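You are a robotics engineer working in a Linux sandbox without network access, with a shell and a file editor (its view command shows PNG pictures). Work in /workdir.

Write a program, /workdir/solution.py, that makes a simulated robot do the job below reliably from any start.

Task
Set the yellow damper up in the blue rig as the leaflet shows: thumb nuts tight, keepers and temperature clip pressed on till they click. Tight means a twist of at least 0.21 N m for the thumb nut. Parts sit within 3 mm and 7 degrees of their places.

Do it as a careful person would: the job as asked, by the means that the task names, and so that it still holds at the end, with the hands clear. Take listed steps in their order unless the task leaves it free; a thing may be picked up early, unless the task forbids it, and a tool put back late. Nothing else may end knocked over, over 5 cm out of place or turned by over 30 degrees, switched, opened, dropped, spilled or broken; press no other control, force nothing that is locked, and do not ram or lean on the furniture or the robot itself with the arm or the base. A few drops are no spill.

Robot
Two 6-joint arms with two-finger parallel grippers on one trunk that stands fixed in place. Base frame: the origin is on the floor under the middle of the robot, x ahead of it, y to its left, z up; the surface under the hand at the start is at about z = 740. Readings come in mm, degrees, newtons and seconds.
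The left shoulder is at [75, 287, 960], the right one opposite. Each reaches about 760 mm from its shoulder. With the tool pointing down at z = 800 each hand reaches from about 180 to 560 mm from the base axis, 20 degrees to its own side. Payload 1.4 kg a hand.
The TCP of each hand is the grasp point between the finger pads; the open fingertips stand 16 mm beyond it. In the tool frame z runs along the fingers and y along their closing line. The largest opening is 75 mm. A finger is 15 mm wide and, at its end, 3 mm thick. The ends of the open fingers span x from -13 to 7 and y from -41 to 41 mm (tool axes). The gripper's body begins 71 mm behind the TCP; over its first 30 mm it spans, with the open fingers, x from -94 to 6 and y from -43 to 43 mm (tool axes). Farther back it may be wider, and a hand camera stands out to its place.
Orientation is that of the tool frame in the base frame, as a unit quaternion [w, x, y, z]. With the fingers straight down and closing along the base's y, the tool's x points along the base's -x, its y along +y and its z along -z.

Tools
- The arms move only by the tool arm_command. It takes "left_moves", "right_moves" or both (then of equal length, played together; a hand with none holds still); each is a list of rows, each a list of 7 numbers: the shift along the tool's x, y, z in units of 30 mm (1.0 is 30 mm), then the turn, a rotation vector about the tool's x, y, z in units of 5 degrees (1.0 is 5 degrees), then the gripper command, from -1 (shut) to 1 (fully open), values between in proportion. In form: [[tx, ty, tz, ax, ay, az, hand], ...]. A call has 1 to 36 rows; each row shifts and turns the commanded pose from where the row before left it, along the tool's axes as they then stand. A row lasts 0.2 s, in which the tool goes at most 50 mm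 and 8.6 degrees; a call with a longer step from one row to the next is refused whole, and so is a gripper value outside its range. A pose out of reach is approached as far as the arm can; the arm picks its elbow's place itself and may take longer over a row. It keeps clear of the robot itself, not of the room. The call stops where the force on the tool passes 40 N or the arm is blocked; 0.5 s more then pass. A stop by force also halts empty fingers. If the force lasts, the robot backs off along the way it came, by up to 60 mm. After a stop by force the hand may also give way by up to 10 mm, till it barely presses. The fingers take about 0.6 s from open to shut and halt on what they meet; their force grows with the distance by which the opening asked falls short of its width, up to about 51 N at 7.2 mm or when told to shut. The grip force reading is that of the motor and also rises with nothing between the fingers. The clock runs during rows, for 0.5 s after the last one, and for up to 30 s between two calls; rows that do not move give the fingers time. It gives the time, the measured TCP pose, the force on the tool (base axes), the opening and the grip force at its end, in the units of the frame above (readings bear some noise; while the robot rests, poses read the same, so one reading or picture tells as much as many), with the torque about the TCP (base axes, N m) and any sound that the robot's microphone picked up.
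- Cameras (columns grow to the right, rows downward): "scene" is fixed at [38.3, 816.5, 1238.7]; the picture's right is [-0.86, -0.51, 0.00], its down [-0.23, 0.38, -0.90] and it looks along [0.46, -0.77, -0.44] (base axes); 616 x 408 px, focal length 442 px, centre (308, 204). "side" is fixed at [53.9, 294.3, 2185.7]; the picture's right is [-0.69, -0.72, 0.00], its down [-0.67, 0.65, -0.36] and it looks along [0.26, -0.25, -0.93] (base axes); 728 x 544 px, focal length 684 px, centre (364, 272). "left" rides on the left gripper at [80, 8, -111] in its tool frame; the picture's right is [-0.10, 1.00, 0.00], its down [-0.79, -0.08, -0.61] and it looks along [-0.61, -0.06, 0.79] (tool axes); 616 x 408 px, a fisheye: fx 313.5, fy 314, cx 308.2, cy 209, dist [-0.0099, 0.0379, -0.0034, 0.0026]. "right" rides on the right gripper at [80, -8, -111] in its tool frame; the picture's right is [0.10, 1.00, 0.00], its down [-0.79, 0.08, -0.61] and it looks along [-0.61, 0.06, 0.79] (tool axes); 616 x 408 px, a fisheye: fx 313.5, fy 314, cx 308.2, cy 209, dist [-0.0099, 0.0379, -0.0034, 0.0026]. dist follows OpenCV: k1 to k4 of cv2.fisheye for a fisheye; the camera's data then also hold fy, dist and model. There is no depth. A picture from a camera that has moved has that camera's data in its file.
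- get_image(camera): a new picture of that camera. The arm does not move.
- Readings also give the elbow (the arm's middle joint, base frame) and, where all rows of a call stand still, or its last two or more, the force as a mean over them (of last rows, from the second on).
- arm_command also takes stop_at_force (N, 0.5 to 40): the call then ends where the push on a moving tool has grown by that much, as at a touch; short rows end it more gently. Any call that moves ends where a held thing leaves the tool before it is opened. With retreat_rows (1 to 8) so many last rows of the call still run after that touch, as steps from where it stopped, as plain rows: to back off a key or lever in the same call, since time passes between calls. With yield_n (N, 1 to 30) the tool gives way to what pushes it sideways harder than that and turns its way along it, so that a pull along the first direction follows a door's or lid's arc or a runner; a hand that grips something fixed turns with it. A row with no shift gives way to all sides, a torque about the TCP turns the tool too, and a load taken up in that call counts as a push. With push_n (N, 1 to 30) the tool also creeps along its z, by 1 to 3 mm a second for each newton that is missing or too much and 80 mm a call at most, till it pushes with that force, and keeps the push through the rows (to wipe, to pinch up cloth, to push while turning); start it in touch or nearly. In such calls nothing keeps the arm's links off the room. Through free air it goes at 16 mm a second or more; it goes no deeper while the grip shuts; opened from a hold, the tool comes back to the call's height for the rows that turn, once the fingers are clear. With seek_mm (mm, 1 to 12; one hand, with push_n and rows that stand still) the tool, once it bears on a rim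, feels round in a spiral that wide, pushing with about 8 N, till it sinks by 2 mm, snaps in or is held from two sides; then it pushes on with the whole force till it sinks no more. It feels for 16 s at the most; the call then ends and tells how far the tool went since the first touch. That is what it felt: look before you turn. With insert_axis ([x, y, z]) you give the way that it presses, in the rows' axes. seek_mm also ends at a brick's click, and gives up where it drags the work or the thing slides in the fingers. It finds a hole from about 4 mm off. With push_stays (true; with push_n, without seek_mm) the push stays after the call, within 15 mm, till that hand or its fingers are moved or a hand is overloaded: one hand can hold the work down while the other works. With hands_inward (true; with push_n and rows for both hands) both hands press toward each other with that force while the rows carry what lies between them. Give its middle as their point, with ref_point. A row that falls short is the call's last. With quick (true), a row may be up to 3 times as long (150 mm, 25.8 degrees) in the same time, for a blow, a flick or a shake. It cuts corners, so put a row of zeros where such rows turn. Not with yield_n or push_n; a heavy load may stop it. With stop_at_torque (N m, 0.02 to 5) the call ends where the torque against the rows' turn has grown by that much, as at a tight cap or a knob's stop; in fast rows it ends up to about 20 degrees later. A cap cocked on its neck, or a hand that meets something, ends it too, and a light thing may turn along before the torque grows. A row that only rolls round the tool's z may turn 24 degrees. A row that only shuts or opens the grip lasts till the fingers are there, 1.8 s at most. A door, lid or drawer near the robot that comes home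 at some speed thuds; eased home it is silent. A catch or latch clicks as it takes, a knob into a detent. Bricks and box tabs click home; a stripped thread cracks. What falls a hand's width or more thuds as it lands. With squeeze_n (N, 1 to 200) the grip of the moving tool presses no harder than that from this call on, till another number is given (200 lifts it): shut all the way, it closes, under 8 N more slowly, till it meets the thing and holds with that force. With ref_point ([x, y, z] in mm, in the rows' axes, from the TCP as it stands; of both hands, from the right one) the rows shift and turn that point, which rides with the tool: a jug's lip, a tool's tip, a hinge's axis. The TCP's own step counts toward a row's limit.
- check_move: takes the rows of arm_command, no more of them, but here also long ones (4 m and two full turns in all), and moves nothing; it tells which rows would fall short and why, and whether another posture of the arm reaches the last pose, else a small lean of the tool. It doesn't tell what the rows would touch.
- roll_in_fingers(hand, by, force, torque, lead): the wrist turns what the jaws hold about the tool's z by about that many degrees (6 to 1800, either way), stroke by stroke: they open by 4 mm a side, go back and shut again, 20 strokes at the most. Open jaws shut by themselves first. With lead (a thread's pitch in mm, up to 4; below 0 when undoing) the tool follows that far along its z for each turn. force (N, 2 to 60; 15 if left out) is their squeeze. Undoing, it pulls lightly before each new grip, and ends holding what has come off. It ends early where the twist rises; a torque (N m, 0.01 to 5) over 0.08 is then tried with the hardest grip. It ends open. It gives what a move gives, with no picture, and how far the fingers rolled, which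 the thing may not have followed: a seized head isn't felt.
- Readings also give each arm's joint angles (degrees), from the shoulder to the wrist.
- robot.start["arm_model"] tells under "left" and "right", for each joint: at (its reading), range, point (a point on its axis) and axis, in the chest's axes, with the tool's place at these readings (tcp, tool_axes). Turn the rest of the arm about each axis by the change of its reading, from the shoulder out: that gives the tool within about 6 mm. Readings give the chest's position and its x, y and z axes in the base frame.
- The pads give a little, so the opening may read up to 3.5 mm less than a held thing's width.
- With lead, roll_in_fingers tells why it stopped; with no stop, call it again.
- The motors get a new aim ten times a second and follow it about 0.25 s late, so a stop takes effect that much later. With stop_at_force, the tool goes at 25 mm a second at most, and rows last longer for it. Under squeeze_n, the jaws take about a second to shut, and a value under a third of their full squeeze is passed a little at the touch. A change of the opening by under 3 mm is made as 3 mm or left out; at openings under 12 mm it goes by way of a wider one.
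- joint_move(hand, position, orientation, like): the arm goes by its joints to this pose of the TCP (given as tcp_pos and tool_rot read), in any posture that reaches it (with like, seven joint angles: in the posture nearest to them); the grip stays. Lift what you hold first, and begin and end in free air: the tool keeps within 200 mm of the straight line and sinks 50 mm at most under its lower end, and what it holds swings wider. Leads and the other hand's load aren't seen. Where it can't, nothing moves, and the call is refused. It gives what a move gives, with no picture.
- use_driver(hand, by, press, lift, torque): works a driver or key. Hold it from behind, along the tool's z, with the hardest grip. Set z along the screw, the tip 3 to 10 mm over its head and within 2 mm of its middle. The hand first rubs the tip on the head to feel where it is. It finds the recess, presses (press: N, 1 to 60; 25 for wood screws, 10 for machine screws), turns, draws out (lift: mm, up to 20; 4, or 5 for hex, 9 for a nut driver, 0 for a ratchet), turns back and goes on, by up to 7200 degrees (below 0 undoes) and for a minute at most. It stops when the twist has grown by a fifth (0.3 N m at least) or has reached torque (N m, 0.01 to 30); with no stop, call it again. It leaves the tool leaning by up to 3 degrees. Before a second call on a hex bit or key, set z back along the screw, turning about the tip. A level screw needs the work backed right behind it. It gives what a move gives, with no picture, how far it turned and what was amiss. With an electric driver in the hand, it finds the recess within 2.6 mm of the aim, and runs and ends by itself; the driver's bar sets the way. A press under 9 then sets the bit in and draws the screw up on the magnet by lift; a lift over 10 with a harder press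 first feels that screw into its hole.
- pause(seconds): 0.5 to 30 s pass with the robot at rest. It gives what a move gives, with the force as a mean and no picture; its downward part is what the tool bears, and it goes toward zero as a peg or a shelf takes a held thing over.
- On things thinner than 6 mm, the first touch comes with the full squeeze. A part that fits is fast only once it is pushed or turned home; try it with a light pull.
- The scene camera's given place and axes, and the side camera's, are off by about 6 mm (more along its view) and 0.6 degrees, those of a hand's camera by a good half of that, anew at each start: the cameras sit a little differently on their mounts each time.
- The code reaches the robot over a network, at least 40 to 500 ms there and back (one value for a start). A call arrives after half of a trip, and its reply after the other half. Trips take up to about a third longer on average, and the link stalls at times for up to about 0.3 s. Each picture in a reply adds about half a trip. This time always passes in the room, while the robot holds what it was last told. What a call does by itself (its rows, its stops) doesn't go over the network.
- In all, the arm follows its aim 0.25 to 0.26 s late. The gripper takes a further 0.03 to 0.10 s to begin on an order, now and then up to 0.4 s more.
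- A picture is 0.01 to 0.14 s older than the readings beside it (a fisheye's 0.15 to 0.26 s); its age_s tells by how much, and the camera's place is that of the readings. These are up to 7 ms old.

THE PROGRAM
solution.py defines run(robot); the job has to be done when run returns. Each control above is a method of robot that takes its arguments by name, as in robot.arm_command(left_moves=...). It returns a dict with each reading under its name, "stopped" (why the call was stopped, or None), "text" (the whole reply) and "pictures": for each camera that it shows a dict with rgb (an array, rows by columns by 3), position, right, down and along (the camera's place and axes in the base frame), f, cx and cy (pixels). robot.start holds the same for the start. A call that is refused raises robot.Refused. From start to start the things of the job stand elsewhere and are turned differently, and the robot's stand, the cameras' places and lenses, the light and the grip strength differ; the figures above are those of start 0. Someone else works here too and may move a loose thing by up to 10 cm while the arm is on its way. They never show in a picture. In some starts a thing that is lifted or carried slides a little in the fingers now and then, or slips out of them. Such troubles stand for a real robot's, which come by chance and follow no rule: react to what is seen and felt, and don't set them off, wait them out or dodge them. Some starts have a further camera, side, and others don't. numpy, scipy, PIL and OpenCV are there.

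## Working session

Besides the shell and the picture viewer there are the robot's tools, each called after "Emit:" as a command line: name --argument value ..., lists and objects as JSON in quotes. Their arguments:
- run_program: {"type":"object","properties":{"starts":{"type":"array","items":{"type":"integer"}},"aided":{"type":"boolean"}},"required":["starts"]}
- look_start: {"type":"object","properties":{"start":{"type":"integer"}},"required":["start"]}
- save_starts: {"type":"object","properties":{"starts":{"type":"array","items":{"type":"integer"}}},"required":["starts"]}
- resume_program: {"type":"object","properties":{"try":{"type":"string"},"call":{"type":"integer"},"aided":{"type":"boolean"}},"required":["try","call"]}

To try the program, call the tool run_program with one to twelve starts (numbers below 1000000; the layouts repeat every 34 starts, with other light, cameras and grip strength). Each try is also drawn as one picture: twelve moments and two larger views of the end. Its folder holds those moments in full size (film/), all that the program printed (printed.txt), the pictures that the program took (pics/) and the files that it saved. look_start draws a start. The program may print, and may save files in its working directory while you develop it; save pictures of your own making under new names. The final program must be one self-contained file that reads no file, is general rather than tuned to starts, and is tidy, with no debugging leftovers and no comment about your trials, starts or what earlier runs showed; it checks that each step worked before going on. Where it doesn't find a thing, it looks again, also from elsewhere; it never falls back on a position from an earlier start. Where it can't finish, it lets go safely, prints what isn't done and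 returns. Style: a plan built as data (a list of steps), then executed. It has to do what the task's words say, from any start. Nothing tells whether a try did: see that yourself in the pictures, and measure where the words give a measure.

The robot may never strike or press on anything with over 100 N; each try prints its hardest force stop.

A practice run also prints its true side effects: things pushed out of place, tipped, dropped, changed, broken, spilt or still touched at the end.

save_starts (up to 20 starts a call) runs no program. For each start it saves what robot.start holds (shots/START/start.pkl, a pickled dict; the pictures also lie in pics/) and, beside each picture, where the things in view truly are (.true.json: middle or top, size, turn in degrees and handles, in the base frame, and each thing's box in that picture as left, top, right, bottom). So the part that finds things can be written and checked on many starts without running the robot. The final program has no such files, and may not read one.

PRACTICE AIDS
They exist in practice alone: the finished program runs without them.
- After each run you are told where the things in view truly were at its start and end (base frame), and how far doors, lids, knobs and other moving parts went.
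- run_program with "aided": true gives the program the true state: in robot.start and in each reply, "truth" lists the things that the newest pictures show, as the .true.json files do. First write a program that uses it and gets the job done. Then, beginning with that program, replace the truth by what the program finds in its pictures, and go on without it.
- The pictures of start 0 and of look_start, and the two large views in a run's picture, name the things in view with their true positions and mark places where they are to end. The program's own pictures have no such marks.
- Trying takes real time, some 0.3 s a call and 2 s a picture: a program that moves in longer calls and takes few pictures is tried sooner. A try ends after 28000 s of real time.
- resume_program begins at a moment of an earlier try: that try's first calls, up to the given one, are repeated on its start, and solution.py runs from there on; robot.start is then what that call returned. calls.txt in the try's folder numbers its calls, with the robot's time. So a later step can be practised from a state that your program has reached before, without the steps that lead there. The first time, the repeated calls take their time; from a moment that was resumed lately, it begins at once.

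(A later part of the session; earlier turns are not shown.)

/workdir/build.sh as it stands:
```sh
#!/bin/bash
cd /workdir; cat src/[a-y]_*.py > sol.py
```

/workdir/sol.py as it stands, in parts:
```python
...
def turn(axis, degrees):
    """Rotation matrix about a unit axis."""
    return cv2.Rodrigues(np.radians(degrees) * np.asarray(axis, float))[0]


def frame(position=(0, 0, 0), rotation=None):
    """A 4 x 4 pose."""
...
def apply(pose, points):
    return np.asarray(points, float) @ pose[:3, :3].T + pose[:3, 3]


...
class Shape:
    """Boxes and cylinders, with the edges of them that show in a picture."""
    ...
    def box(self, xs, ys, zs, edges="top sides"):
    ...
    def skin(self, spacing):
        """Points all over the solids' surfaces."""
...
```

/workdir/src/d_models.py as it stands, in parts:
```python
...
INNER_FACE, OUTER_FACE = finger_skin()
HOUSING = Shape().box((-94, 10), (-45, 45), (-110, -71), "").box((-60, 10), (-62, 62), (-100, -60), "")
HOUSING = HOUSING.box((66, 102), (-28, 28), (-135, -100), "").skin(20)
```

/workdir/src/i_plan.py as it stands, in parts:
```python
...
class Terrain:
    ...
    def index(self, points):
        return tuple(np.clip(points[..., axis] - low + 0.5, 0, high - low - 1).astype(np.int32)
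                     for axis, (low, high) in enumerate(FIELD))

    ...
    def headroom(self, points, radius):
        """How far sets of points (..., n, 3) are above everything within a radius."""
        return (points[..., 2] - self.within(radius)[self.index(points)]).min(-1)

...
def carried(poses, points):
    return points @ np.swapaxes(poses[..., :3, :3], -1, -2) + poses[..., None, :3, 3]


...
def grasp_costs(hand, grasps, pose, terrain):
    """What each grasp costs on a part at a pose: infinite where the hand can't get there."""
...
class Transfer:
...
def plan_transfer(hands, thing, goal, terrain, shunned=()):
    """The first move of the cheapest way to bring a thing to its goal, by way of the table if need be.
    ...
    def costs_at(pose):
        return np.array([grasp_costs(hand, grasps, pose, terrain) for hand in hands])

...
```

```bash
cd /workdir && cat src/f_hand.py src/g_calibrate.py src/h_find.py
```

```text
# ---------------------------------------------------------------- one hand

FRICTION = np.array([0.45, 1.3, 1.05, 0.75, 0.8, 0.65])  # how far each joint trails its command
PLAY = np.array([0.16, 0.07, 0.04, 0.07, 0.08, 0.07])    # how far each link trails its motor
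JERK = np.array([0.05, 0.25, 0.45, 0.05, 0.05, 0.05])    # the least that each joint moves by
MOST_ROWS = 36


class Hand:
    """An arm with its gripper and camera. Poses are true ones, as far as they are calibrated;
    joint angles are as the motors read them."""

    def __init__(self, robot, name):
        self.robot, self.name, self.side = robot, name, SIDES[name]
        self.base, self.offsets, self.sag = frame(), np.zeros(6), np.zeros(6)
        self.joints = self.links = self.wood = None
        self.take_readings(robot.start)
        camera = given_camera_pose(robot.start["pictures"][name])
        self.given_mount = inverse(forward(self.side, self.joints)) @ camera
        self.mount = self.given_mount
        self.aim, self.aim_is_known, self.drag = self.joints, False, np.zeros(6)
        self.opening = FULL_OPENING

    def take_readings(self, reply):
        self.take_joints(np.delete(reply[self.name + "_joint angles"], 2), np.zeros(3), reply[self.name + "_tcp_pos"])
        self.force = np.array(reply[self.name + "_ft_force"], float)
        self.torque = np.array(reply[self.name + "_wrist_torque"], float)
        self.width = reply[self.name + "_grip_width"]
        self.reply = reply

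    def take_joints(self, joints, point, place):
        """Takes rough joint angles, refined by where a point of the tool is read to be."""
        miss = place - apply(forward(self.side, joints), point)
        self.joints = joints + np.linalg.pinv(jacobian(self.side, joints, point)[:3]) @ miss
        self.links = np.clip(self.joints if self.links is None else self.links, self.joints - PLAY, self.joints + PLAY)

    def pose_at(self, links):
        return self.base @ forward(self.side, links + self.offsets + self.sag * gravity_torques(self.side, links))

    def joints_for(self, poses):
        joints = backward(self.side, inverse(self.base) @ poses) - self.offsets
        return joints - self.sag * gravity_torques(self.side, joints)

    @property
    def pose(self):
        return self.pose_at(self.links)

    def look(self):
        picture = self.robot.get_image(camera=self.name)["pictures"][self.name]
        joints = backward(self.side, given_camera_pose(picture) @ inverse(self.given_mount))
        self.take_joints(joints, self.given_mount[:3, 3], picture["position"])
        view = View(picture, self.pose @ self.mount)
        view.hand, view.links = self, self.links
        self.hide_fingers(view)
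        return view

    def hide_fingers(self, view):
        view.free[4:-4, 4:-4] = 1
        for piece in finger_pieces(self.width):
            view.blank_out(apply(view.pose @ inverse(self.mount), piece), 2)

    def fix_aim(self):
        """Gives an absolute command, so that the relative rows start from a known one."""
        if not self.aim_is_known:
            pose = forward(self.side, self.joints)
            x, y, z, w = Rotation.from_matrix(pose[:3, :3]).as_quat()
            self.aim, self.drag = self.joints, np.zeros(6)
            self.take_readings(self.robot.joint_move(
                hand=self.name, position=pose[:3, 3].tolist(), orientation=[w, x, y, z],
                like=np.insert(self.joints, 2, 0).tolist()))
            self.aim_is_known = True

    def command(self, aims, hold=0, **options):
        """Plays commanded joint angles, one set a row. Returns why it stopped early, or None."""
        poses, rows = forward(self.side, np.vstack([self.aim, *aims] + [aims[-1]] * hold)), []
        for start, end in zip(poses, poses[1:]):
            step = difference(inverse(start) @ end, frame())
            count = int(max(norm(step[:3]) / 48, norm(step[3:]) / 8.3)) + 1
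            for done in range(count):
                shift = turn(step[3:], -done / count) @ step[:3]
                rows.append(np.r_[shift / count / 30, step[3:] / count / 5, 2 * self.opening / FULL_OPENING - 1].tolist())
        for first in range(0, len(rows), MOST_ROWS):
            moves = {self.name + "_moves": rows[first:first + MOST_ROWS]}
            self.take_readings(self.robot.arm_command(**moves, **options))
            if self.reply["stopped"]:
                self.aim, self.aim_is_known, self.drag = self.joints, False, np.zeros(6)
                return self.reply["stopped"]
        self.aim = aims[-1]
        return None

    def follow(self, path, hold=0, **options):
        """Moves through joint angles, one set a row, leading each joint by its friction and load."""
        load = np.clip(self.aim - self.joints - self.drag * FRICTION, -2 * FRICTION, 2 * FRICTION)
        aims = []
        for previous, joints in zip([self.joints, *path], path):
            self.drag = np.clip(self.drag + 6 * (joints - previous) / FRICTION, -1, 1)
            aims.append(np.clip(joints + load + self.drag * FRICTION, LOWEST + 1, HIGHEST - 1))
        return self.command(aims, hold, **options)

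    def swing(self, joints, hold=0):
        """Goes to joint angles, all joints in step."""
        return self.follow(paced(self.side, [self.joints, joints]), hold)

    def slide(self, pose, stride=4.0, hold=0, **options):
        """Goes straight to a pose, stride mm a row."""
        start = self.pose
        step = difference(pose, start)
        count = int(max(norm(step[:3]), 2 * norm(step[3:])) / stride) + 1
        path = self.joints_for(np.array([nudged(start, step * done / count) for done in range(count + 1)]))
        return self.follow(path[1:] + self.joints - path[0], hold, **options)

    def set_grip(self, opening, hold=0, **options):
        self.opening = opening
        return self.command([self.aim], hold, **options)

    def home_in(self, pose, point, tolerance=(0.4, 0.4, 1.0), tries=6):
        """Brings a point of the tool to where it is at pose, the last bit by the joints that move finely."""
        weights = 1 / np.r_[tolerance, 1.5, 1.5, 0.8]
        for _ in range(tries):
            miss = weights * difference(pose @ frame(point), self.pose @ frame(point))
            if np.abs(miss).max() < 1:
                return True
            slopes = weights[:, None] * jacobian(self.side, self.joints, point)
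            choices = []
            for moving in np.array([(1, *pair, 1, 1, 1) for pair in itertools.product((0, 1), repeat=2)]):
                step = np.linalg.solve((slopes * moving).T @ (slopes * moving) + np.eye(6), (slopes * moving).T @ miss)
                choices.append((norm(miss - slopes @ step) ** 2 + norm(slopes * JERK * moving).sum() ** 2 / 8, step))
            step = min(choices, key=lambda choice: choice[0])[1]
            step = np.where(np.abs(step) > 0.03, step, 0)
            slack_taken = np.sign(step) * PLAY - (self.joints - self.links) * (step != 0)
            self.follow([self.joints + step + slack_taken], 1)
        return False


def paced(side, corners, stride=28.0, twist=5.0):
    """Joint angles along a line of corners, evenly spaced for the tool, slower at both ends."""
    path = np.vstack([np.linspace(start, end, 4, endpoint=False) for start, end in zip(corners, corners[1:])] + [corners[-1]])
    poses = forward(side, path)
    steps = np.array([difference(*pair) for pair in zip(poses[1:], poses)])
    rows = np.r_[0, np.cumsum(np.maximum(norm(steps[:, :3]) / stride, norm(steps[:, 3:]) / twist) + 1e-9)]
    pace = np.r_[0.3, 0.7, np.ones(max(int(np.ceil(rows[-1])) - 1, 0)), 0.7, 0.3]
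    return np.stack([np.interp(np.cumsum(pace) / pace.sum() * rows[-1], rows, joint) for joint in path.T], -1)


# ---------------------------------------------------------------- calibration on the rig

# Heading (outward from straight ahead), distance from the shoulder, height, yaw, pitch.
LOOKOUTS = [(30, 240, 940, -50, 15), (5, 240, 885, 10, -22), (-30, 410, 895, -20, -5),
            (-30, 430, 900, -80, -15), (-20, 590, 890, -20, 40), (20, 520, 900, -50, 25),
            (10, 500, 950, -10, 20), (25, 440, 960, 30, 10), (25, 430, 895, 60, -5),
            (10, 400, 890, 70, -25), (-35, 450, 920, 80, -5), (-40, 320, 890, 90, 40),
            (10, 290, 950, 50, 10)]
PARKING = (65, 280, 960, 0, 0)


def lookout(side, outward, distance, height, yaw, pitch):
    place = shoulder(side) * (1, 1, 0) + turn(Z, side * outward) @ X * distance + Z * height
    return frame(place, pointing(side * (outward + yaw), pitch))


def calibrate_mount(hand, views):
    """Places the camera on the hand by where it shows the open fingers."""
    view = copy.copy(views[0])
    view.rgb = np.mean([other.rgb for other in views], 0).astype(np.uint8)
    view.pose, view.free = hand.given_mount, np.ones_like(view.free)
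    fingers = finger_outlines()
    pixels = view.project(fingers.points)
    normals = (view.project(fingers.points + 0.1 * fingers.tangents) - pixels)[:, ::-1] * (1, -1)
    middles = view.project(np.sign(fingers.points) * (0, 39, 0) - 8 * Z)
    normals *= 2 * np.sign(dot(pixels - middles, normals)) / norm(normals)[:, None]
    shifts = np.mgrid[-30:31, -30:31].reshape(2, -1, 1).transpose(1, 2, 0)
    light = view.rgb.max(2).astype(np.float32)
    contrast = sample(light, pixels + normals + shifts) - sample(light, pixels - normals + shifts)
    best = shifts[np.tanh(contrast / 30).mean(1).argmax(), 0]
    view.pose = shifted(view.pose, -view.pose[:3, :2] @ (best * 140 / view.focal))
    fit = fit_edges([view], [(fingers, frame())], np.zeros(3), (4, 4, 4, 0, 0, 0), reaches=(8, 4, 2, 2))
    hand.mount = shifted(view.pose, -fit.step[:3])
    for other in views:
        other.pose = hand.pose_at(other.links) @ hand.mount
        hand.hide_fingers(other)


def plate_outline(view):
    """The picture's blue and wood pixels, and rays to where the two meet."""
    tones = cv2.GaussianBlur(view.rgb, (0, 0), 1) @ TONES
    yellow = tones[..., 2] / (tones[..., 0] + 20)
    blue = cv2.morphologyEx((yellow < -0.35) * view.free, cv2.MORPH_OPEN, np.ones((5, 5)))
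    wood = cv2.morphologyEx((yellow > 0.12) * view.free, cv2.MORPH_OPEN, np.ones((5, 5)))
    rim = (blue > cv2.erode(blue, None)) & (cv2.dilate(wood, np.ones((11, 11))) > 0)
    return blue, view.rays(np.argwhere(rim)[::5, ::-1])


def rough_rig_pose(views, blues):
    cell = 10.0
    grid = np.stack(np.meshgrid(np.arange(150, 900, cell), np.arange(-700, 700, cell), TABLE, indexing="ij"), -1)
    pixels = [view.project(grid[:, :, 0]) for view in views]
    seen = sum(sample(view.free, at).astype(float) for view, at in zip(views, pixels))
    share = sum(sample(blue, at).astype(float) for blue, at in zip(blues, pixels)) / (seen + 1)
    score = ndimage.uniform_filter(share, np.round(np.ptp(PLATE, axis=1) / cell).astype(int))
    x, y, _ = grid[np.unravel_index(score.argmax(), score.shape)][0]
    return flat(x - PLATE[0].mean(), y - PLATE[1].mean(), TABLE)


def calibrate(hands, views):
    """Fits the arms' errors to views of the rig, and makes the rig's frame the world's.
    Returns how many views showed the rig clearly."""
    for hand in hands:
        calibrate_mount(hand, [view for view in views if view.hand is hand])
    blues, outlines = zip(*map(plate_outline, views))
    rough = rough_rig_pose(views, blues)
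    mounts = [hand.mount for hand in hands]
    mean = np.array([[0, 0, 0, 0, 0, 0], [0, 0.04, 0.02, 0.5, 0.7, 0.6],
                     [0, 0, 0, 0, 0, 0], [0, 0, 0, 0, -0.8, 0]])
    spread = np.array([[2, 2, 2, 2, 2, 2], [0, 0.03, 0.06, 0.15, 0.25, 0],
                       [0.5, 0.3, 0.5, 0.4, 0.4, 0.4], [1.2, 1.2, 1.0, 0.15, 0.25, 0]])

    def adopt(unknowns):
        for hand, mount, scaled in zip(hands, mounts, unknowns[3:].reshape(-1, *mean.shape)):
            hand.offsets, hand.sag, mount_step, base_step = mean + spread * scaled
            hand.mount = nudged(mount, mount_step, np.zeros(3))
            zeroed = frame((460, 300 * hand.side, 850), pointing())  # where the readings are truest
            hand.base = frame(rotation=turn(base_step[3:], 1.0))
            error = hand.pose_at(backward(hand.side, zeroed))[:3, 3] - zeroed[:3, 3]
            hand.base = shifted(hand.base, base_step[:3] - error)
            own = [view for view in views if view.hand is hand]
            for view, pose in zip(own, hand.pose_at(np.array([view.links for view in own]))):
                view.pose = pose @ hand.mount
        return rough @ flat(50 * unknowns[0], 50 * unknowns[1], 0, 5 * unknowns[2])

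    def outline_misses(unknowns, scale):
        back = inverse(adopt(unknowns))
        points = apply(back, np.vstack([on_level(view.pose[:3, 3], rays @ view.pose[:3, :3].T, TABLE + 9)
                                        for view, rays in zip(views, outlines)]))[:, :2]
        miss = np.maximum(PLATE[:, 0] - points, points - PLATE[:, 1]).max(1) / scale
        return np.r_[0.5 * miss / np.sqrt(1 + miss ** 2), unknowns]

    def edge_misses(unknowns, sightings):
        rig = adopt(unknowns)
        misses = [weight @ difference(seen @ inverse(view.pose) @ rig @ pivot, found @ pivot)
                  for view, seen, found, pivot, weight in sightings]
        return np.concatenate([miss / (1 + miss @ miss / 25) ** 0.25 for miss in misses] + [unknowns])

    unknowns = np.zeros(3 + len(hands) * mean.size)
    for scale in (40, 12, 4):
        unknowns = least_squares(outline_misses, unknowns, args=(scale,), max_nfev=12).x
    for reaches in ((6, 3, 2), (3, 2)):
        rig, sightings = adopt(unknowns), []
        for view in views:
            eye = view.pose[:3, 3]
            fit = fit_edges([view], [(RIG, rig)], eye, (4, 4, 4, 1, 1, 1), reaches=reaches)
            if fit.count > 60 and fit.support > 0.35:
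                found = nudged(rig, fit.step, eye)
                floor = np.diag([0.4, 0.4, 0.4, 0.08, 0.08, 0.08]) ** 2
                covariance = np.linalg.inv(fit.information + 1e-4 * np.eye(6)) + floor
                sightings.append((view, view.pose, found, inverse(found) @ frame(eye),
                                  np.linalg.cholesky(np.linalg.inv(covariance)).T))
        unknowns = least_squares(edge_misses, unknowns, args=(sightings,), max_nfev=12).x
    note('calibrated', len(sightings), float(np.sum(edge_misses(unknowns, sightings) ** 2)), unknowns)
    back = inverse(adopt(unknowns))
    for hand in hands:
        hand.base = back @ hand.base
    for view in views:
        view.pose = back @ view.pose
    return len(sightings)


# ---------------------------------------------------------------- finding things on the table

# Redness and yellowness of each colour, and their spreads, with the wood scaled to WOOD.
WOOD = np.array([200, 170, 135], np.float32)
COLOURS = {"wood": (0.18, 0.29, 0.07, 0.075), "grey": (-0.01, -0.07, 0.08, 0.10),
           "teal": (-0.40, -0.32, 0.13, 0.13), "red": (0.78, 0.52, 0.2, 0.2),
           "yellow": (0.18, 0.62, 0.10, 0.16), "purple": (0.17, -0.55, 0.12, 0.15),
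           "green": (-0.55, 0.18, 0.22, 0.2), "blue": (-0.45, -0.95, 0.2, 0.22)}
TOP = np.array([[-285.0, 260.0], [-580.0, 580.0]])  # the part of the table where things can be
BEHIND_LEAFLET = Shape().box((0, 300), (-225, 225), (0, 30))
CELL = 2.0


def cells(area, z, cell=CELL):
    return np.stack(np.meshgrid(np.arange(*area[0], cell), np.arange(*area[1], cell), z, indexing="ij"), -1)[:, :, 0]


def wood_colour(views):
    points = cells(TOP - ((0, 120), (0, 0)), 0.0, 20).reshape(-1, 3)
    points = points[RIG.distance(points) > 20]
    near = [points[view.sees(points) & (norm(points - view.pose[:3, 3]) < 450)] for view in views]
    return np.median(np.vstack([sample(view.rgb, view.project(own)[None])[0]
                                for view, own in zip(views, near) if len(own)]), 0).astype(np.float32)


def sort_colours(view):
    """For each pixel the index of its colour."""
    if view.labels is None:
        red, green, blue = cv2.split(cv2.GaussianBlur(view.rgb, (0, 0), 0.7) * (WOOD / view.hand.wood))
        light = (red + green + blue) / 3 + 4
        redness, yellowness = (red - green) / light, ((red + green) / 2 - blue) / light
        view.labels = np.argmin([((redness - r) / dr) ** 2 + ((yellowness - y) / dy) ** 2 + np.float32(2 * np.log(dr * dy))
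                                 for r, y, dr, dy in COLOURS.values()], 0).astype(np.uint8)
    return view.labels


class ColourMap:
    """The share of each colour that the views show at the cells of one level over the table."""

    def __init__(self, views, area, z):
        self.points = cells(area, z)
        votes = np.zeros((len(COLOURS),) + self.points.shape[:2], np.float32)
        rows, columns = np.indices(votes.shape[1:])
        for view in views:
            pixels, toward = view.project(self.points), view.pose[:3, 3] - self.points
            weight = (300 ** 2 * toward[..., 2] / norm(toward) ** 3) ** 2 * sample(view.free, pixels, cv2.INTER_NEAREST)
            votes[sample(sort_colours(view), pixels, cv2.INTER_NEAREST), rows, columns] += weight
        self.shares = dict(zip(COLOURS, votes / (votes.sum(0) + 1e-3)))
        self.open = np.ones(votes.shape[1:], np.float32)

    def blank(self, shape, pose, margin):
        """Rules out the cells on and about a body that is known."""
        near = norm(self.points[..., :2] - pose[:2, 3]) < shape.reach + margin
        local = apply(inverse(pose), self.points[near])
        gaps = np.min([shape.distance(local + lift * pose[2, :3]) for lift in (-8, 0, 8)], 0)
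        self.open[near] *= gaps > margin

    def matches(self, kind, rest, count):
        """The likeliest poses of a kind, as (score, pose), the best first."""
        share = sum(self.shares[colour] for colour in kind.colours) * self.open
        corners = apply(rest, kind.shape.points)[:, :2]
        centred = shifted(rest, -np.r_[corners.min(0) + corners.max(0), 0] / 2)
        half = CELL * np.ceil(norm(np.ptp(corners, axis=0)) / 2 / CELL + 5)
        gaps = kind.shape.distance(apply(inverse(centred), cells([(-half, half + 1)] * 2, self.points[0, 0, 2])))
        core, halo = gaps < 0, (gaps > 2) & (gaps < 9)
        template = (core / core.sum() - halo / halo.sum()).astype(np.float32)
        period = 360 / kind.symmetry if rest is UPRIGHT else 360
        yaws = np.linspace(0, period, int(period / min(15, 500 / half)), endpoint=False)
        scores = np.array([cv2.filter2D(share, -1, cv2.warpAffine(
            template, cv2.getRotationMatrix2D((half / CELL,) * 2, yaw, 1), template.shape),
            borderType=cv2.BORDER_CONSTANT) for yaw in yaws])
        found = []
        while len(found) < count and scores.max() > 0.25:
            index, row, column = np.unravel_index(scores.argmax(), scores.shape)
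            found.append((scores.max(), flat(*self.points[row, column, :2], 0, yaws[index]) @ centred))
            alike = np.abs(wrap(yaws - yaws[index], period)) < 45
            scores[alike, max(row - 8, 0):row + 9, max(column - 8, 0):column + 9] = 0
        return found


def closest_views(views, thing, count=4):
    points = apply(thing.pose, thing.kind.shape.points[::4])
    merits = [view.sees(points).mean() / np.mean(norm(points - view.pose[:3, 3])) for view in views]
    return [views[index] for index in np.argsort(merits)[::-1][:count] if merits[index] > 0]


def settle(views, thing, others=(), reaches=(8, 4, 2, 2), spread=6.0):
    """Fits a thing that lies on a level top to the views; returns the fit."""
    spin = 0 if thing.kind.symmetry == ROUND and tilt_of(thing.pose) % 180 < 1 else 60 * spread / thing.kind.shape.reach
    fit = fit_edges(views, [thing.body], thing.pose[:3, 3], (spread, spread, 0, 0, 0, spin), others, reaches)
    thing.pose = nudged(thing.pose, fit.step)
    return fit


def find_things(views, wanted, known, area=TOP):
    """Finds things of the wanted kinds (one entry for each thing) that lie on the table beside the known ones."""
    maps = {level: ColourMap(views, area, level) for level in {kind.level for kind in wanted}}
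    found, missing = [], list(wanted)

    def rule_out(shape, pose):
        for colour_map in maps.values():
            colour_map.blank(BEHIND_LEAFLET if shape is LEAFLET.shape else shape, pose, 0 if shape is RIG else 3)

    others = [(RIG, frame())] + [thing.body for thing in known]
    for body in others:
        rule_out(*body)
    for least_support in (0.45, 0.38, 0.3):
        for kind in list(dict.fromkeys(missing)):
            candidates = []
            for rest in kind.rests:
                for score, pose in maps[kind.level].matches(kind, rest, missing.count(kind) + 4):
                    thing = Thing(kind, pose)
                    support = settle(closest_views(views, thing), thing, others).support
                    if support > least_support and score > 0.35:
                        candidates.append((support * np.sqrt(score), thing))
            for _, thing in sorted(candidates, key=lambda candidate: -candidate[0]):
                if kind in missing and not any(thing.overlaps(other) for other in found):
                    found.append(thing), missing.remove(kind), others.append(thing.body)
                    rule_out(*thing.body)
    return found
```

```bash
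cd /workdir && cat src/i_plan.py src/j_steps.py src/k_bench.py pl.py off.py
```

```text
# ---------------------------------------------------------------- planning grasps and routes

FINGER_END = np.array([-1.0, 0.0, 9.5])  # the middle of the fingers' ends
GAP = 5.0                                # between an open finger and its part
FIELD = np.array([[-420, 420], [-760, 760]])
REGRASP_COST = 12.0


@functools.cache
def skin_of(shape, spacing):
    return shape.skin(spacing).astype(np.float32)


class Terrain:
    """How high things stand over each square millimetre of the table."""

    def __init__(self, bodies):
        self.heights = np.zeros(np.ptp(FIELD, axis=1), np.float32)
        for shape, pose in bodies:
            points = apply(pose, skin_of(shape, 0.9 if shape is not LEAFLET.shape else 2.5))
            np.maximum.at(self.heights, self.index(points), points[:, 2])
        self.grown = {}

    def index(self, points):
        return tuple(np.clip(points[..., axis] - low + 0.5, 0, high - low - 1).astype(np.int32)
                     for axis, (low, high) in enumerate(FIELD))

    def within(self, radius):
        """The greatest height within a radius of each cell."""
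        if radius not in self.grown:
            span = np.arange(-int(radius), int(radius) + 1)
            disc = np.hypot(span, span[:, None]) <= radius if radius < 15 else np.ones((len(span),) * 2)
            self.grown[radius] = cv2.dilate(self.heights, disc.astype(np.uint8))
        return self.grown[radius]

    def headroom(self, points, radius):
        """How far sets of points (..., n, 3) are above everything within a radius."""
        return (points[..., 2] - self.within(radius)[self.index(points)]).min(-1)

    def free_spots(self, room, count):
        """Places spread over the near part of the table that have that much room about them."""
        spots = cells([(-240, 60), (-440, 441)], 0.0, 20).reshape(-1, 3)
        rooms = cv2.distanceTransform((self.heights < 1).astype(np.uint8), cv2.DIST_L2, 5)[self.index(spots)]
        merits, chosen = np.where(rooms > room, np.minimum(rooms, room + 30) - np.abs(spots[:, 1]) / 8, -np.inf), []
        while len(chosen) < count and np.isfinite(merits.max()):
            chosen.append(spots[merits.argmax()])
            merits[norm(spots - chosen[-1]) < 75] = -np.inf
        return chosen


def finger_points(widths, gap=GAP):
    """Points (..., n, 3) that bound the fingers between shut on these widths and open."""
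    half = np.asarray(widths)[..., None, None] / 2 * Y
    finger = np.concatenate([INNER_FACE + half, OUTER_FACE + half + gap * Y], -2)
    return np.concatenate([finger, finger * (1, -1, 1)], -2)


def carried(poses, points):
    return points @ np.swapaxes(poses[..., :3, :3], -1, -2) + poses[..., None, :3, 3]


@dataclass
class Grasps:
    poses: np.ndarray  # of the tool in the part's frame: (symmetric copies, grasps, 4, 4)
    widths: np.ndarray
    costs: np.ndarray


@functools.cache
def grasps_of(kind):
    poses, widths, costs = [], [], []
    for (point, axis, width, cost), swing in itertools.product(kind.holds, np.arange(0, 360, 7.5)):
        along = turn(axis, swing) @ np.cross(axis, np.cross(axis, Z))
        along /= norm(along)
        pose = frame(point, np.c_[np.cross(axis, along), axis, along]) @ frame(-FINGER_END)
        if min(rest[2, :3] @ along for rest in kind.rests) < -0.6:
            hand = np.vstack([finger_points(width + 2 * GAP, 0), HOUSING])
            if kind.shape.distance(apply(pose, hand)).min() > 3:
                poses.append(pose), widths.append(width), costs.append(cost)
    copies = np.array([flat(0, 0, 0, yaw) for yaw in np.arange(0, 360, 360 / kind.symmetry)])
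    return Grasps(copies[:, None] @ np.array(poses), np.array(widths), np.array(costs))


def grasp_costs(hand, grasps, pose, terrain):
    """What each grasp costs on a part at a pose: infinite where the hand can't get there."""
    tools = pose @ grasps.poses
    costs = np.full(tools.shape[:2], np.inf)
    chosen = np.nonzero((tools[..., 2, 2] < -0.62) & (np.abs(tools[..., 2, 1]) < 0.45))
    tools = tools[chosen]
    joints = hand.joints_for(tools)
    room = np.minimum(slack(joints), slack(hand.joints_for(tools + (frame(60 * Z) - frame()))) + 2)
    room = np.minimum(room, trunk_gap(forward(hand.side, joints)) / 2 - 1)
    keep = room > 3
    keep[keep] = terrain.headroom(carried(tools[keep], HOUSING), 14) > 4
    tools, joints, room, chosen = tools[keep], joints[keep], room[keep], tuple(index[keep] for index in chosen)
    fingers = carried(tools.astype(np.float32), finger_points(grasps.widths[chosen[1]]).astype(np.float32))
    pitch = np.degrees(np.arcsin(tools[:, 2, 0]))
    cost = 40 / (room - 1) + ((pitch + 12) / 25) ** 2 + (joints[:, 5] / 100) ** 2
    for radius, penalty in ((1.5, np.inf), (3, 4), (5, 1.5), (8, 0.5)):
        cost += np.where(terrain.headroom(fingers, radius) > 1.2, 0, penalty)
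    costs[chosen] = cost
    return costs


@dataclass
class Transfer:
    hand: Hand
    grasp: np.ndarray   # the tool's pose in the part's frame
    width: float
    target: np.ndarray  # the part's pose when it is let go
    final: bool
    cost: float


def plan_transfer(hands, thing, goal, terrain, shunned=()):
    """The first move of the cheapest way to bring a thing to its goal, by way of the table if need be.
    shunned: (hand, tool pose) of grasps that have failed."""
    kind, grasps = thing.kind, grasps_of(thing.kind)

    def costs_at(pose):
        return np.array([grasp_costs(hand, grasps, pose, terrain) for hand in hands])

    start, targets = costs_at(thing.pose), [goal]
    for hand, tool in shunned:
        alike = np.einsum("sgij,ij->sg", (thing.pose @ grasps.poses)[..., :3, :3], tool[:3, :3]) > 2.9
        start[hands.index(hand)] += 6 * alike
    ends = [costs_at(goal)]
    onward = np.zeros(1)
    if (start.min(1) + ends[0].min(1) + grasps.costs).min() > REGRASP_COST + 6:
        skin = skin_of(kind.shape, 4.0)
        for spot in [thing.pose[:3, 3] * (1, 1, 0)] + terrain.free_spots(min(kind.shape.reach, 25) + 10, 8):
            for rest in kind.rests:
                period = 360 / kind.symmetry if rest is UPRIGHT else 360
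                for yaw in np.arange(0, period, 15):
                    pose = flat(*spot, yaw) @ rest
                    points = apply(pose, skin)
                    if terrain.within(8)[terrain.index(points)].max() < 1 and points[:, 0].min() > TOP[0, 0] + 15:
                        targets.append(pose), ends.append(costs_at(pose))
        best = np.array([end.min(1) for end in ends])
        onward = np.r_[0, np.full(len(targets) - 1, np.inf)]
        for _ in range(3):
            by_grasp = (best + onward[:, None, None]).min(0) + grasps.costs
            onward[1:] = REGRASP_COST + (best[1:] + by_grasp).min((1, 2))
    totals = np.array([end.min(1) for end in ends]) + onward[:, None, None] + start.min(1) + grasps.costs
    target, hand, grasp = np.unravel_index(totals.argmin(), totals.shape)
    if not np.isfinite(totals.min()):
        return None
    first, last = (grasps.poses[costs[hand, :, grasp].argmin(), grasp] for costs in (start, ends[target]))
    return Transfer(hands[hand], first, grasps.widths[grasp], targets[target] @ last @ inverse(first), target == 0, totals.min())


def route(hand, end, points, terrain):
    """Joint angles that take the hand from where it is to a pose, lifting points (tool frame) over everything."""
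    blend = np.r_[np.zeros(4), np.linspace(0, 1, 25), np.ones(4)]
    start, goal = hand.joints_for(hand.pose), hand.joints_for(end)
    poses = hand.pose_at(start + blend[:, None] * (goal - start))
    lifts = np.maximum(18 - terrain.headroom(carried(poses, points), 22), 0)
    ramps = np.clip(np.minimum(np.arange(len(blend)), np.arange(len(blend))[::-1]) / 4, 0, 1)
    poses[:, 2, 3] += ramps * np.max(lifts - 400 * np.abs(blend - blend[:, None]), 1)
    path = np.clip(hand.joints_for(poses), LOWEST + (3, 3, 10, 3, 3, 3), HIGHEST - 3)
    return paced(hand.side, [hand.joints, *path[1:-1], goal])


# ---------------------------------------------------------------- the plan

@dataclass(frozen=True, eq=False)
class Step:
    label: str
    kind: Kind
    seat: tuple   # where the part's origin ends on the rig
    entry: float  # the origin's height at which the part meets its pins
    finish: str = "rest"

    @property
    def goal(self):
        return flat(*self.seat)


CELL_PIN, CROSSHEAD_PIN = (0, 146.3), (0, -103.6)
PINS = (("load cell", CELL_PIN), ("crosshead", CROSSHEAD_PIN))
STEPS = [
    Step("load cell on its pad", LOAD_CELL, (*CELL_PIN, 18), 42),
    Step("crosshead on the carriage", CROSSHEAD, (*CROSSHEAD_PIN, 18.3), 42),
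    *(Step(f"spacer on the {name} pin", SPACER, (*pin, 40), 89) for name, pin in PINS),
    Step("damper on both pins", DAMPER, (0, 21.3, 44), 81),
    *(Step(f"bush on the {name} pin", BUSH, (*pin, 52), 89) for name, pin in PINS),
    *(Step(f"washer on the {name} pin", WASHER, (*pin, 79), 89) for name, pin in PINS),
    *(Step(f"thumb nut tight on the {name} pin", NUT, (*pin, 82), 89, "screw") for name, pin in PINS),
    Step("sensor on its studs", SENSOR, (-66, -8, 28), 46),
    *(Step(f"keeper on the {name} stud", KEEPER, (-66, y, 39), 51, "click") for name, y in (("left", 92), ("right", -108))),
    Step("temperature clip on the green band", CLIP, (0, 86.2, 53.6), 72, "click"),
    Step("saddle on its posts", SADDLE, (0, 27, 80), 101.5),
    Step("first weight on the saddle", WEIGHT, (0, 27, 91.5), 125),
    Step("second weight on the saddle", WEIGHT, (0, 27, 105.5), 125),
]
TO_FIND = [LEAFLET, DAMPER, STAND, SENSOR, SADDLE, LOAD_CELL, CROSSHEAD, WEIGHT, WEIGHT, CLIP,
           NUT, NUT, SPACER, SPACER, BUSH, BUSH, KEEPER, KEEPER]


# ---------------------------------------------------------------- the work at the bench

class Setback(Exception):
    """A move didn't come off; the step may be tried again."""


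def note(*words):
    pass


class Bench:
    def __init__(self, robot):
        self.hands = [Hand(robot, name) for name in SIDES]
        self.loose, self.placed = [], []
        self.working = None

    def bodies(self, without=None):
        return [(RIG, frame())] + [thing.body for thing in self.loose + self.placed if thing is not without]

    def park(self, hand):
        hand.swing(backward(hand.side, lookout(hand.side, *PARKING)))

    def survey(self):
        views = []
        for hand in self.hands:
            hand.fix_aim()
            self.park(hand)
        for hand in self.hands:
            for place in LOOKOUTS:
                hand.swing(backward(hand.side, lookout(hand.side, *place)), 3)
                views.append(hand.look())
            self.park(hand)
        calibrate(self.hands, views)
        for hand in self.hands:
            hand.wood = wood_colour([view for view in views if view.hand is hand])
        self.loose = find_things(views, TO_FIND, [])
        for stand in [thing for thing in self.loose if thing.kind is STAND]:
            self.loose += [Thing(WASHER, stand.pose @ flat(0, y, 19)) for y in (-30, 30)]
        return views

    def travel(self, hand, pose, terrain, thing=None, held=None):
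        """Goes over everything to a pose, with what the hand holds."""
        if self.working not in (None, hand):
            other, self.working = self.working, None
            parking = other.pose_at(backward(other.side, lookout(other.side, *PARKING)))
            self.travel(other, parking, Terrain(self.bodies()))
        self.working = hand
        points = [finger_points(hand.opening, 0), HOUSING]
        if thing:
            points.append(apply(held, skin_of(thing.kind.shape, 8.0)))
        hand.fix_aim()
        if hand.follow(route(hand, pose, np.vstack(points), terrain), 1):
            raise Setback("the arm was stopped on its way")

    def pick(self, thing, transfer):
        """Takes a thing; returns its pose in the tool frame."""
        hand = transfer.hand
        hand.opening = min(transfer.width + 2 * GAP, FULL_OPENING)
        self.travel(hand, shifted(thing.pose @ transfer.grasp, 30 * Z), Terrain(self.bodies()))
        view, before = hand.look(), thing.pose
        fit = settle([view], thing, self.bodies(thing), (14, 8, 4, 2, 2), 4)
        note("pick look", view, [thing.body], fit)
        if fit.support < 0.3:
            raise Setback("it isn't where it was")
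        tool = thing.pose @ transfer.grasp
        for lift, tolerance in ((14, (1, 1, 3)), (2, (1, 1, 1.5)), (0, (1, 1, 0.5))):
            hand.slide(shifted(tool, lift * Z))
            hand.home_in(shifted(tool, lift * Z), FINGER_END, tolerance)
        note("at grasp", difference(hand.pose @ frame(FINGER_END), tool @ frame(FINGER_END)))
        hand.set_grip(0)
        note("shut", hand.width, transfer.width, difference(hand.pose @ frame(FINGER_END), tool @ frame(FINGER_END)))
        if abs(hand.width + 1 - transfer.width) > 3.5:
            raise Setback("the fingers didn't shut on it")
        held = inverse(hand.pose) @ thing.pose
        held[1, 3] -= (held @ transfer.grasp @ frame(FINGER_END))[1, 3]
        hand.slide(shifted(hand.pose, 30 * Z), 6)
        return held

    def sight(self, hand, thing, held):
        """From one picture: where the rig is seen to be, and how the thing sits in the hand."""
        view = hand.look()
        tool, grip = hand.pose, apply(hand.pose, FINGER_END)
        rig = fit_edges([view], self.bodies()[:1] + [other.body for other in self.placed], grip, (2, 2, 1.5, 0.3, 0.3, 0.3),
                        [(thing.kind.shape, tool @ held)], (8, 4, 2, 2))
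        axes = np.kron(np.eye(2), tool[:3, :3]) * (1.5, 0.4, 1.5, 0.7, 2.0, 0.7)
        fit = fit_edges([view], [(thing.kind.shape, tool @ held)], grip, axes @ axes.T, reaches=(10, 5, 3, 2))
        seen = nudged(tool @ held, fit.step, grip)
        note("rig", view, [(RIG, nudged(frame(), rig.step, grip))], rig)
        note("held", view, [(thing.kind.shape, seen)], fit)
        return nudged(frame(), rig.step, grip), inverse(tool) @ seen


from off import *
import sol
KINDS={k.name:k for k in vars(sol).values() if isinstance(k,Kind)}
t=time.time()
for k in KINDS.values():
    if k.holds: print(k.name,grasps_of(k).poses.shape[:2],end='; ')
print(time.time()-t)
F=pickle.load(open('v/found.pkl','rb'))
for d in sorted(glob.glob('runs/008*')):
    s=int(d.split('start')[1])
    if sys.argv[1:] and str(s) not in sys.argv[1:]: continue
    hands,views=loadcal(d)
    b=Bench.__new__(Bench);b.hands=hands;b.placed=[];b.loose=[Thing(KINDS[k],p) for k,p in F[s]]
    st=[t for t in b.loose if t.kind is STAND][0];b.loose+=[Thing(WASHER,st.pose@flat(0,y,19)) for y in(-30,30)]
    print('START',s)
    for step in STEPS:
        th=max([t for t in b.loose if t.kind is step.kind],key=lambda t:t.pose[1,3]);txt=''
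        for i in range(4):
            t=time.time();T=plan_transfer(hands,th,step.goal,Terrain(b.bodies(th)))
            if T is None:
                te=Terrain(b.bodies(th));g=grasps_of(th.kind);txt+=' NONE'
                for p in (th.pose,step.goal):
                    for h in hands:
                        tl=p@g.poses;k=(tl[...,2,2]<-.62)&(abs(tl[...,2,1])<.45);w=np.broadcast_to(g.widths,k.shape)[k];tl=tl[k];q=h.joints_for(tl)
                        a=slack(q)>3;a2=a&(slack(h.joints_for(tl+(frame(60*Z)-frame())))>1);a3=a2&(trunk_gap(forward(h.side,q))>8);a4=a3&(te.headroom(carried(tl,HOUSING),14)>4);a5=a4&(te.headroom(carried(tl,finger_points(w)),1.5)>1.2)
                        txt+=' r%.0f %s'%(norm((apply(inverse(h.base),p[:3,3])-shoulder(h.side))[:2]),[int(x.sum()) for x in(a,a2,a3,a4,a5)])
                break
            tool=th.pose@T.grasp;txt+=' | %s c%.0f p%.0f r%.0f w%.0f %.1fs'%(T.hand.name[0],T.cost,-np.degrees(np.arcsin(tool[2,0])),np.degrees(np.arcsin(tool[2,1])),T.width,time.time()-t)
            th.pose=T.target
            if T.final: break
        print('  %-16s'%step.kind.name,txt);th.pose=step.goal;b.loose.remove(th);b.placed.append(th)
from sol import *
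import pickle,time,glob,json,sys
np.set_printoptions(suppress=True,precision=2,linewidth=200)
import sol
sol.note=lambda *a: print(*a[:3])
class Fake:
    def __init__(s,start): s.start=start
    def get_image(s,camera): return {'pictures':{camera:s.next}}
def load(d):
    st,out=pickle.load(open(d+'/survey.pkl','rb'))
    rb=Fake(st);hands={n:Hand(rb,n) for n in SIDES};views=[]
    for o in out:
        if len(views)%13==0: hands[o[0]].links=backward(SIDES[o[0]],lookout(SIDES[o[0]],*PARKING))
        rb.next=o[4];views.append(hands[o[0]].look())
    return st,list(hands.values()),views,out
def truth(s):
    T={}
    for f in glob.glob(f'shots/{s%34}/pics/*.true.json'):
        for t in json.load(open(f))['things']: T[(t['name'],tuple(t['centre']))]=t
    return list(T.values())
def draw(v,bodies,k=2,col=(0,255,0),others=(),im=None):
    if im is None: im=cv2.resize(v.rgb[...,::-1].copy(),None,fx=k,fy=k,interpolation=cv2.INTER_CUBIC)
    P,_=v.visible_edges(bodies,others)
    for u in v.project(P): cv2.circle(im,tuple(((u+.5)*k*16-8).astype(int)),10,col,-1,cv2.LINE_AA,4)
    return im
def grid(ims,cols,out='v/a.png'):
    ims=list(ims)
    while len(ims)%cols: ims.append(ims[0]*0)
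    cv2.imwrite(out,np.vstack([np.hstack(ims[i:i+cols]) for i in range(0,len(ims),cols)]))
KIND={'load cell':'load cell','crosshead block':'crosshead','test damper':'damper','eye spacer':'spacer','eye bush':'bush','eye washer':'washer','load weight':'weight','stroke sensor':'sensor','load saddle':'saddle','thumb nut':'nut','sensor keeper':'keeper'}
ORIGIN={'load cell':(0,-33,0),'crosshead':(0,12.2,0)}
def loadcal(d):
    import os
    st,hands,views,out=load(d);f=d+'/cal2.pkl'
    if not os.path.exists(f):
        calibrate(hands,views);pickle.dump([(h.base,h.offsets,h.sag,h.mount) for h in hands],open(f,'wb'))
    for h,c in zip(hands,pickle.load(open(f,'rb'))): h.base,h.offsets,h.sag,h.mount=c
    for v in views: v.pose=v.hand.pose_at(v.links)@v.hand.mount;v.hand.hide_fingers(v)
    return hands,views
def true_poses(s,origin):
    out=[]
    for t in truth(s):
        k=KIND[t['name']];c=t['centre']
        out.append((k,flat(c[0]-origin[0],c[1]-origin[1],t['foot_top_z'][0]-740,t['yaw']+90)@frame(ORIGIN.get(k,(0,0,0)))))
    return out
def origin_of(s,hands,views):
    import os
    O=pickle.load(open('v/origins.pkl','rb')) if os.path.exists('v/origins.pkl') else {}
    if s%34 in O: return O[s%34]
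    o=-np.mean([h.base[:2,3] for h in hands],0)
    o=-np.mean([apply(h.base,shoulder(h.side))[:2]-shoulder(h.side)[:2] for h in hands],0)
    S=Shape(1.5).cylinder((0,0),25,(0,14),'top foot sides').circle((0,0,14),5)
    S2=Shape(1.5).cylinder((0,0),15,(0,12),'top foot sides').circle((0,0,12),5)
    for it in range(2):
        e=[]
        for k,p in true_poses(s,o):
            if k in('weight','spacer'):
                vs=sorted([v for v in views if v.sees(p[None,:3,3])[0]],key=lambda v:norm(v.pose[:3,3]-p[:3,3]))[:4]
                f=fit_edges(vs,[(S if k=='weight' else S2,p)],p[:3,3],(8,8,0,0,0,0),reaches=(14,8,4,2));e.append(f.step[:2])
        o=o-np.median(e,0)
    print('origin',s,o,'scatter',np.array(e).ravel())
    O[s%34]=o;pickle.dump(O,open('v/origins.pkl','wb'));return o
def best_views(views,P,n=4):
    return sorted([v for v in views if v.sees(P).mean()>.8],key=lambda v:norm(v.pose[:3,3]-P.mean(0)))[:n]
```

View /workdir/start0/pics/000_scene.png

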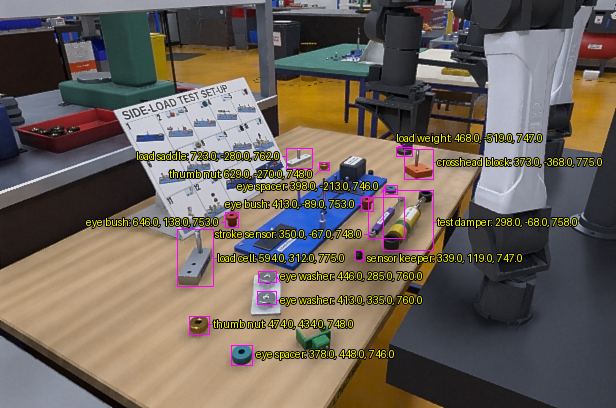

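```bash
cd /workdir && python - <<'E'
import re
def sub(f,a,b):
    s=open(f).read();assert a in s,(f,a);open(f,'w').write(s.replace(a,b))
sub('src/d_models.py','''HOUSING = Shape().box((-94, 10), (-45, 45), (-110, -71), "").box((-60, 10), (-62, 62), (-100, -60), "")
HOUSING = HOUSING.box((66, 102), (-28, 28), (-135, -100), "").skin(20)''','''GRIPPER_BODY = Shape().box((-94, 10), (-45, 45), (-110, -71), "").box((-60, 10), (-62, 62), (-100, -60), "")
CAMERA_BODY = Shape().box((-13, 13), (-21, 21), (-24, 8), "")
HOUSING = np.vstack([GRIPPER_BODY.skin(16), apply(frame((80, 0, -111), turn(Y, -38)), CAMERA_BODY.skin(14)),
                     np.linspace((10, 0, -125), (80, 0, -120), 6)])''')
sub('src/i_plan.py','''def grasp_costs(hand, grasps, pose, terrain):
    """What each grasp costs on a part at a pose: infinite where the hand can't get there."""''','''def grasp_costs(hand, grasps, pose, terrain, lift):
    """What each grasp costs on a part at a pose: infinite where the hand can't get there and lift it."""''')
sub('src/i_plan.py','(tools[..., 2, 2] < -0.62)','(tools[..., 2, 2] < -0.36)')
sub('src/i_plan.py','frame(60 * Z)','frame(lift * Z)')
sub('src/i_plan.py','''    keep[keep] = terrain.headroom(carried(tools[keep], HOUSING), 14) > 4
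    tools, joints, room, chosen = tools[keep], joints[keep], room[keep], tuple(index[keep] for index in chosen)
''','''    keep[keep] = terrain.headroom(carried(tools[keep], HOUSING), 11) > 3
    tools, joints, room, chosen = tools[keep], joints[keep], room[keep], tuple(index[keep] for index in chosen)
''')
sub('src/i_plan.py','''(joints[:, 5] / 100) ** 2
    for radius, penalty in ((1.5, np.inf), (3, 4), (5, 1.5), (8, 0.5)):''','''(joints[:, 5] / 100) ** 2
    cost += 3 * (terrain.headroom(carried(tools, HOUSING), 18) < 8)
    for radius, penalty in ((0, np.inf), (1.5, 6), (3, 3), (5, 1.5), (8, 0.5)):''')
sub('src/i_plan.py','def plan_transfer(hands, thing, goal, terrain, shunned=()):','def plan_transfer(hands, thing, goal, lift, terrain, shunned=()):')
sub('src/i_plan.py','''    def costs_at(pose):
        return np.array([grasp_costs(hand, grasps, pose, terrain) for hand in hands])''','''    def costs_at(pose, lift=15):
        return np.array([grasp_costs(hand, grasps, pose, terrain, lift) for hand in hands])''')
sub('src/i_plan.py','ends = [costs_at(goal)]','ends = [costs_at(goal, lift)]')
sub('src/i_plan.py','< -0.6:','< -0.35:')
sub('pl.py','th,step.goal,Terrain','th,step.goal,step.entry-step.seat[2]+8,Terrain')
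sub('pl.py','-.62','-.36');sub('pl.py','60*Z','20*Z');sub('pl.py','HOUSING),14)>4','HOUSING),11)>3');sub('pl.py',',1.5)>1.2',',0)>1.2')
E
./build.sh; OMP_NUM_THREADS=1 python pl.py 2>&1 | cut -c1-150
```

```text
load cell (1, 979); crosshead (1, 1002); spacer (24, 76); damper (1, 1402); bush (24, 76); washer (24, 57); thumb nut (24, 76); sensor (1, 264); keepe
START 0
  load cell         | l c6 p30 r-0 w10 0.2s
  crosshead         | r c4 p15 r0 w56 0.2s
  spacer            | l c3 p22 r-0 w29 0.2s
  spacer            | r c3 p23 r0 w29 0.2s
  damper            | l c6 p30 r0 w36 0.2s
  bush              | l c23 p38 r0 w29 0.6s | l c5 p15 r-0 w29 0.2s
  bush              | r c4 p15 r0 w29 0.2s
  washer            | l c9 p15 r-0 w32 0.2s
  washer            | l c18 p45 r0 w32 0.5s
  thumb nut         | l c3 p22 r0 w30 0.2s
  thumb nut         | r c5 p38 r0 w30 0.2s
  sensor            | r c5 p30 r0 w16 0.1s
  keeper            | l c3 p15 r0 w16 0.2s
  keeper            | r c4 p22 r-0 w16 0.2s
  temperature clip  | l c41 p-7 r0 w24 1.8s | l c11 p-30 r0 w24 0.1s
  saddle            | r c15 p53 r0 w10 0.1s
  weight            | r c5 p30 r-0 w50 0.2s
  weight            | r c5 p30 r-0 w50 0.2s
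START 12
  load cell         | l c10 p45 r-0 w10 0.1s
  crosshead         | r c16 p60 r0 w10 0.1s
  spacer            | l c16 p52 r-0 w29 0.1s
  spacer            | r c6 p37 r0 w29 0.2s
  damper            | l c10 p-7 r-16 w36 0.2s
  bush              NONE r379 [921, 919, 919, 783, 783] r723 [16, 16, 16, 1, 1] r554 [312, 311, 311, 283, 0] r756 [0, 0, 0, 0, 0]
  bush              NONE r607 [168, 166, 166, 89, 89] r370 [932, 932, 932, 732, 732] r637 [108, 108, 108, 92, 0] r610 [152, 152, 152, 136, 0]
  washer            | l c16 p30 r-0 w32 0.1s
  washer            | l c18 p45 r-0 w32 0.4s
  thumb nut         | l c6 p30 r-0 w30 0.2s
  thumb nut         | r c6 p37 r0 w30 0.2s
  sensor            | l c9 p37 r0 w16 0.1s
  keeper            | l c4 p22 r0 w16 0.2s
  keeper            | r c5 p22 r-0 w16 0.2s
  temperature clip  NONE r552 [0, 0, 0, 0, 0] r967 [0, 0, 0, 0, 0] r565 [14, 12, 12, 12, 12] r716 [0, 0, 0, 0, 0]
  saddle            | l c7 p38 r0 w26 0.2s
  weight            | r c11 p52 r-0 w50 0.2s
  weight            | r c11 p53 r-0 w50 0.2s
START 19
  load cell         | l c13 p45 r0 w36 0.1s
  crosshead         | r c5 p30 r-0 w56 0.1s
  spacer            | l c3 p23 r0 w29 0.2s
  spacer            | l c4 p23 r0 w29 0.2s
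  damper            | l c4 p23 r-0 w36 0.2s
  bush              | l c29 p53 r-0 w29 0.6s | l c4 p15 r-0 w29 0.2s
  bush              | l c12 p-15 r0 w29 0.2s
  washer            | l c11 p23 r0 w32 0.2s
  washer            | l c11 p38 r0 w32 0.2s
  thumb nut         | l c3 p15 r0 w30 0.2s
  thumb nut         | r c5 p30 r0 w30 0.2s
  sensor            NONE r533 [68, 67, 67, 0, 0] r735 [0, 0, 0, 0, 0] r431 [206, 204, 204, 87, 26] r564 [37, 37, 37, 19, 12]
  keeper            | l c3 p15 r-0 w16 0.2s
  keeper            | l c6 p30 r-0 w16 0.2s
  temperature clip  | l c17 p45 r-0 w24 0.1s
  saddle            | r c21 p30 r-0 w10 1.8s | l c3 p22 r-0 w26 0.2s
  weight            | l c7 p37 r-0 w50 0.2s
  weight            | r c8 p45 r-0 w50 0.2s
START 22
  load cell         | l c4 p8 r0 w36 0.2s
  crosshead         | r c11 p37 r-0 w10 0.1s
  spacer            | l c4 p30 r0 w29 0.2s
  spacer            | r c4 p22 r0 w29 0.2s
  damper            | l c5 p22 r0 w36 0.2s
  bush              NONE r598 [168, 168, 168, 0, 0] r674 [68, 68, 68, 0, 0] r453 [793, 783, 783, 710, 43] r692 [52, 52, 52, 36, 0]
  bush              | r c12 p-15 r0 w29 0.2s
  washer            | l c8 p8 r-0 w32 0.2s
  washer            | l c11 p38 r-0 w32 0.2s
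  thumb nut         | l c3 p22 r0 w30 0.2s
  thumb nut         | r c6 p23 r0 w30 0.2s
  sensor            | l c12 p-7 r-0 w16 0.1s
  keeper            | l c8 p15 r-0 w16 0.2s
  keeper            | r c4 p15 r-0 w16 0.2s
  temperature clip  | l c19 p38 r-0 w24 1.8s
  saddle            | l c7 p38 r-0 w10 0.2s
  weight            | r c6 p37 r-0 w50 0.2s
  weight            | r c7 p38 r-0 w50 0.2s
START 27
  load cell         | l c6 p30 r-0 w10 0.1s
  crosshead         | r c5 p15 r-0 w10 0.2s
  spacer            | l c3 p22 r0 w29 0.2s
  spacer            | r c3 p23 r0 w29 0.2s
  damper            | l c6 p23 r-0 w36 0.2s
  bush              | l c5 p8 r0 w29 0.2s
  bush              | r c20 p-15 r-0 w29 0.5s
  washer            | l c8 p15 r0 w32 0.2s
  washer            | l c10 p23 r0 w32 0.2s
  thumb nut         | l c3 p7 r-0 w30 0.2s
  thumb nut         | l c5 p30 r-0 w30 0.2s
  sensor            | l c4 p-0 r-0 w16 0.1s
  keeper            | l c3 p7 r0 w16 0.2s
  keeper            | r c3 p15 r-0 w16 0.2s
  temperature clip  | l c27 p8 r-0 w24 1.6s | l c10 p-38 r0 w24 0.1s
  saddle            | r c5 p30 r0 w10 0.2s
  weight            | l c3 p22 r0 w50 0.2s
  weight            | r c5 p30 r-0 w50 0.2s
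START 3
  load cell         | l c18 p45 r0 w10 2.0s
  crosshead         | r c6 p30 r0 w10 0.1s
  spacer            | l c4 p-0 r-0 w29 0.2s
  spacer            | l c8 p-15 r-0 w29 0.2s
  damper            | l c16 p22 r-16 w36 0.2s
  bush              | l c9 p-15 r0 w29 0.2s
  bush              | l c3 p15 r-0 w29 0.2s
  washer            | l c9 p15 r0 w32 0.2s
  washer            | l c8 p15 r0 w32 0.2s
  thumb nut         | l c2 p8 r-0 w30 0.2s
  thumb nut         | l c3 p23 r-0 w30 0.2s
  sensor            | l c5 p-0 r-0 w16 0.1s
  keeper            | l c3 p7 r-0 w16 0.2s
  keeper            | l c3 p15 r-0 w16 0.2s
  temperature clip  NONE r584 [0, 0, 0, 0, 0] r1078 [0, 0, 0, 0, 0] r399 [149, 149, 149, 145, 137] r697 [4, 4, 4, 0, 0]
  saddle            | r c10 p52 r-0 w10 0.1s
  weight            | l c8 p37 r0 w50 0.2s
  weight            | l c8 p45 r-0 w50 0.2s
```

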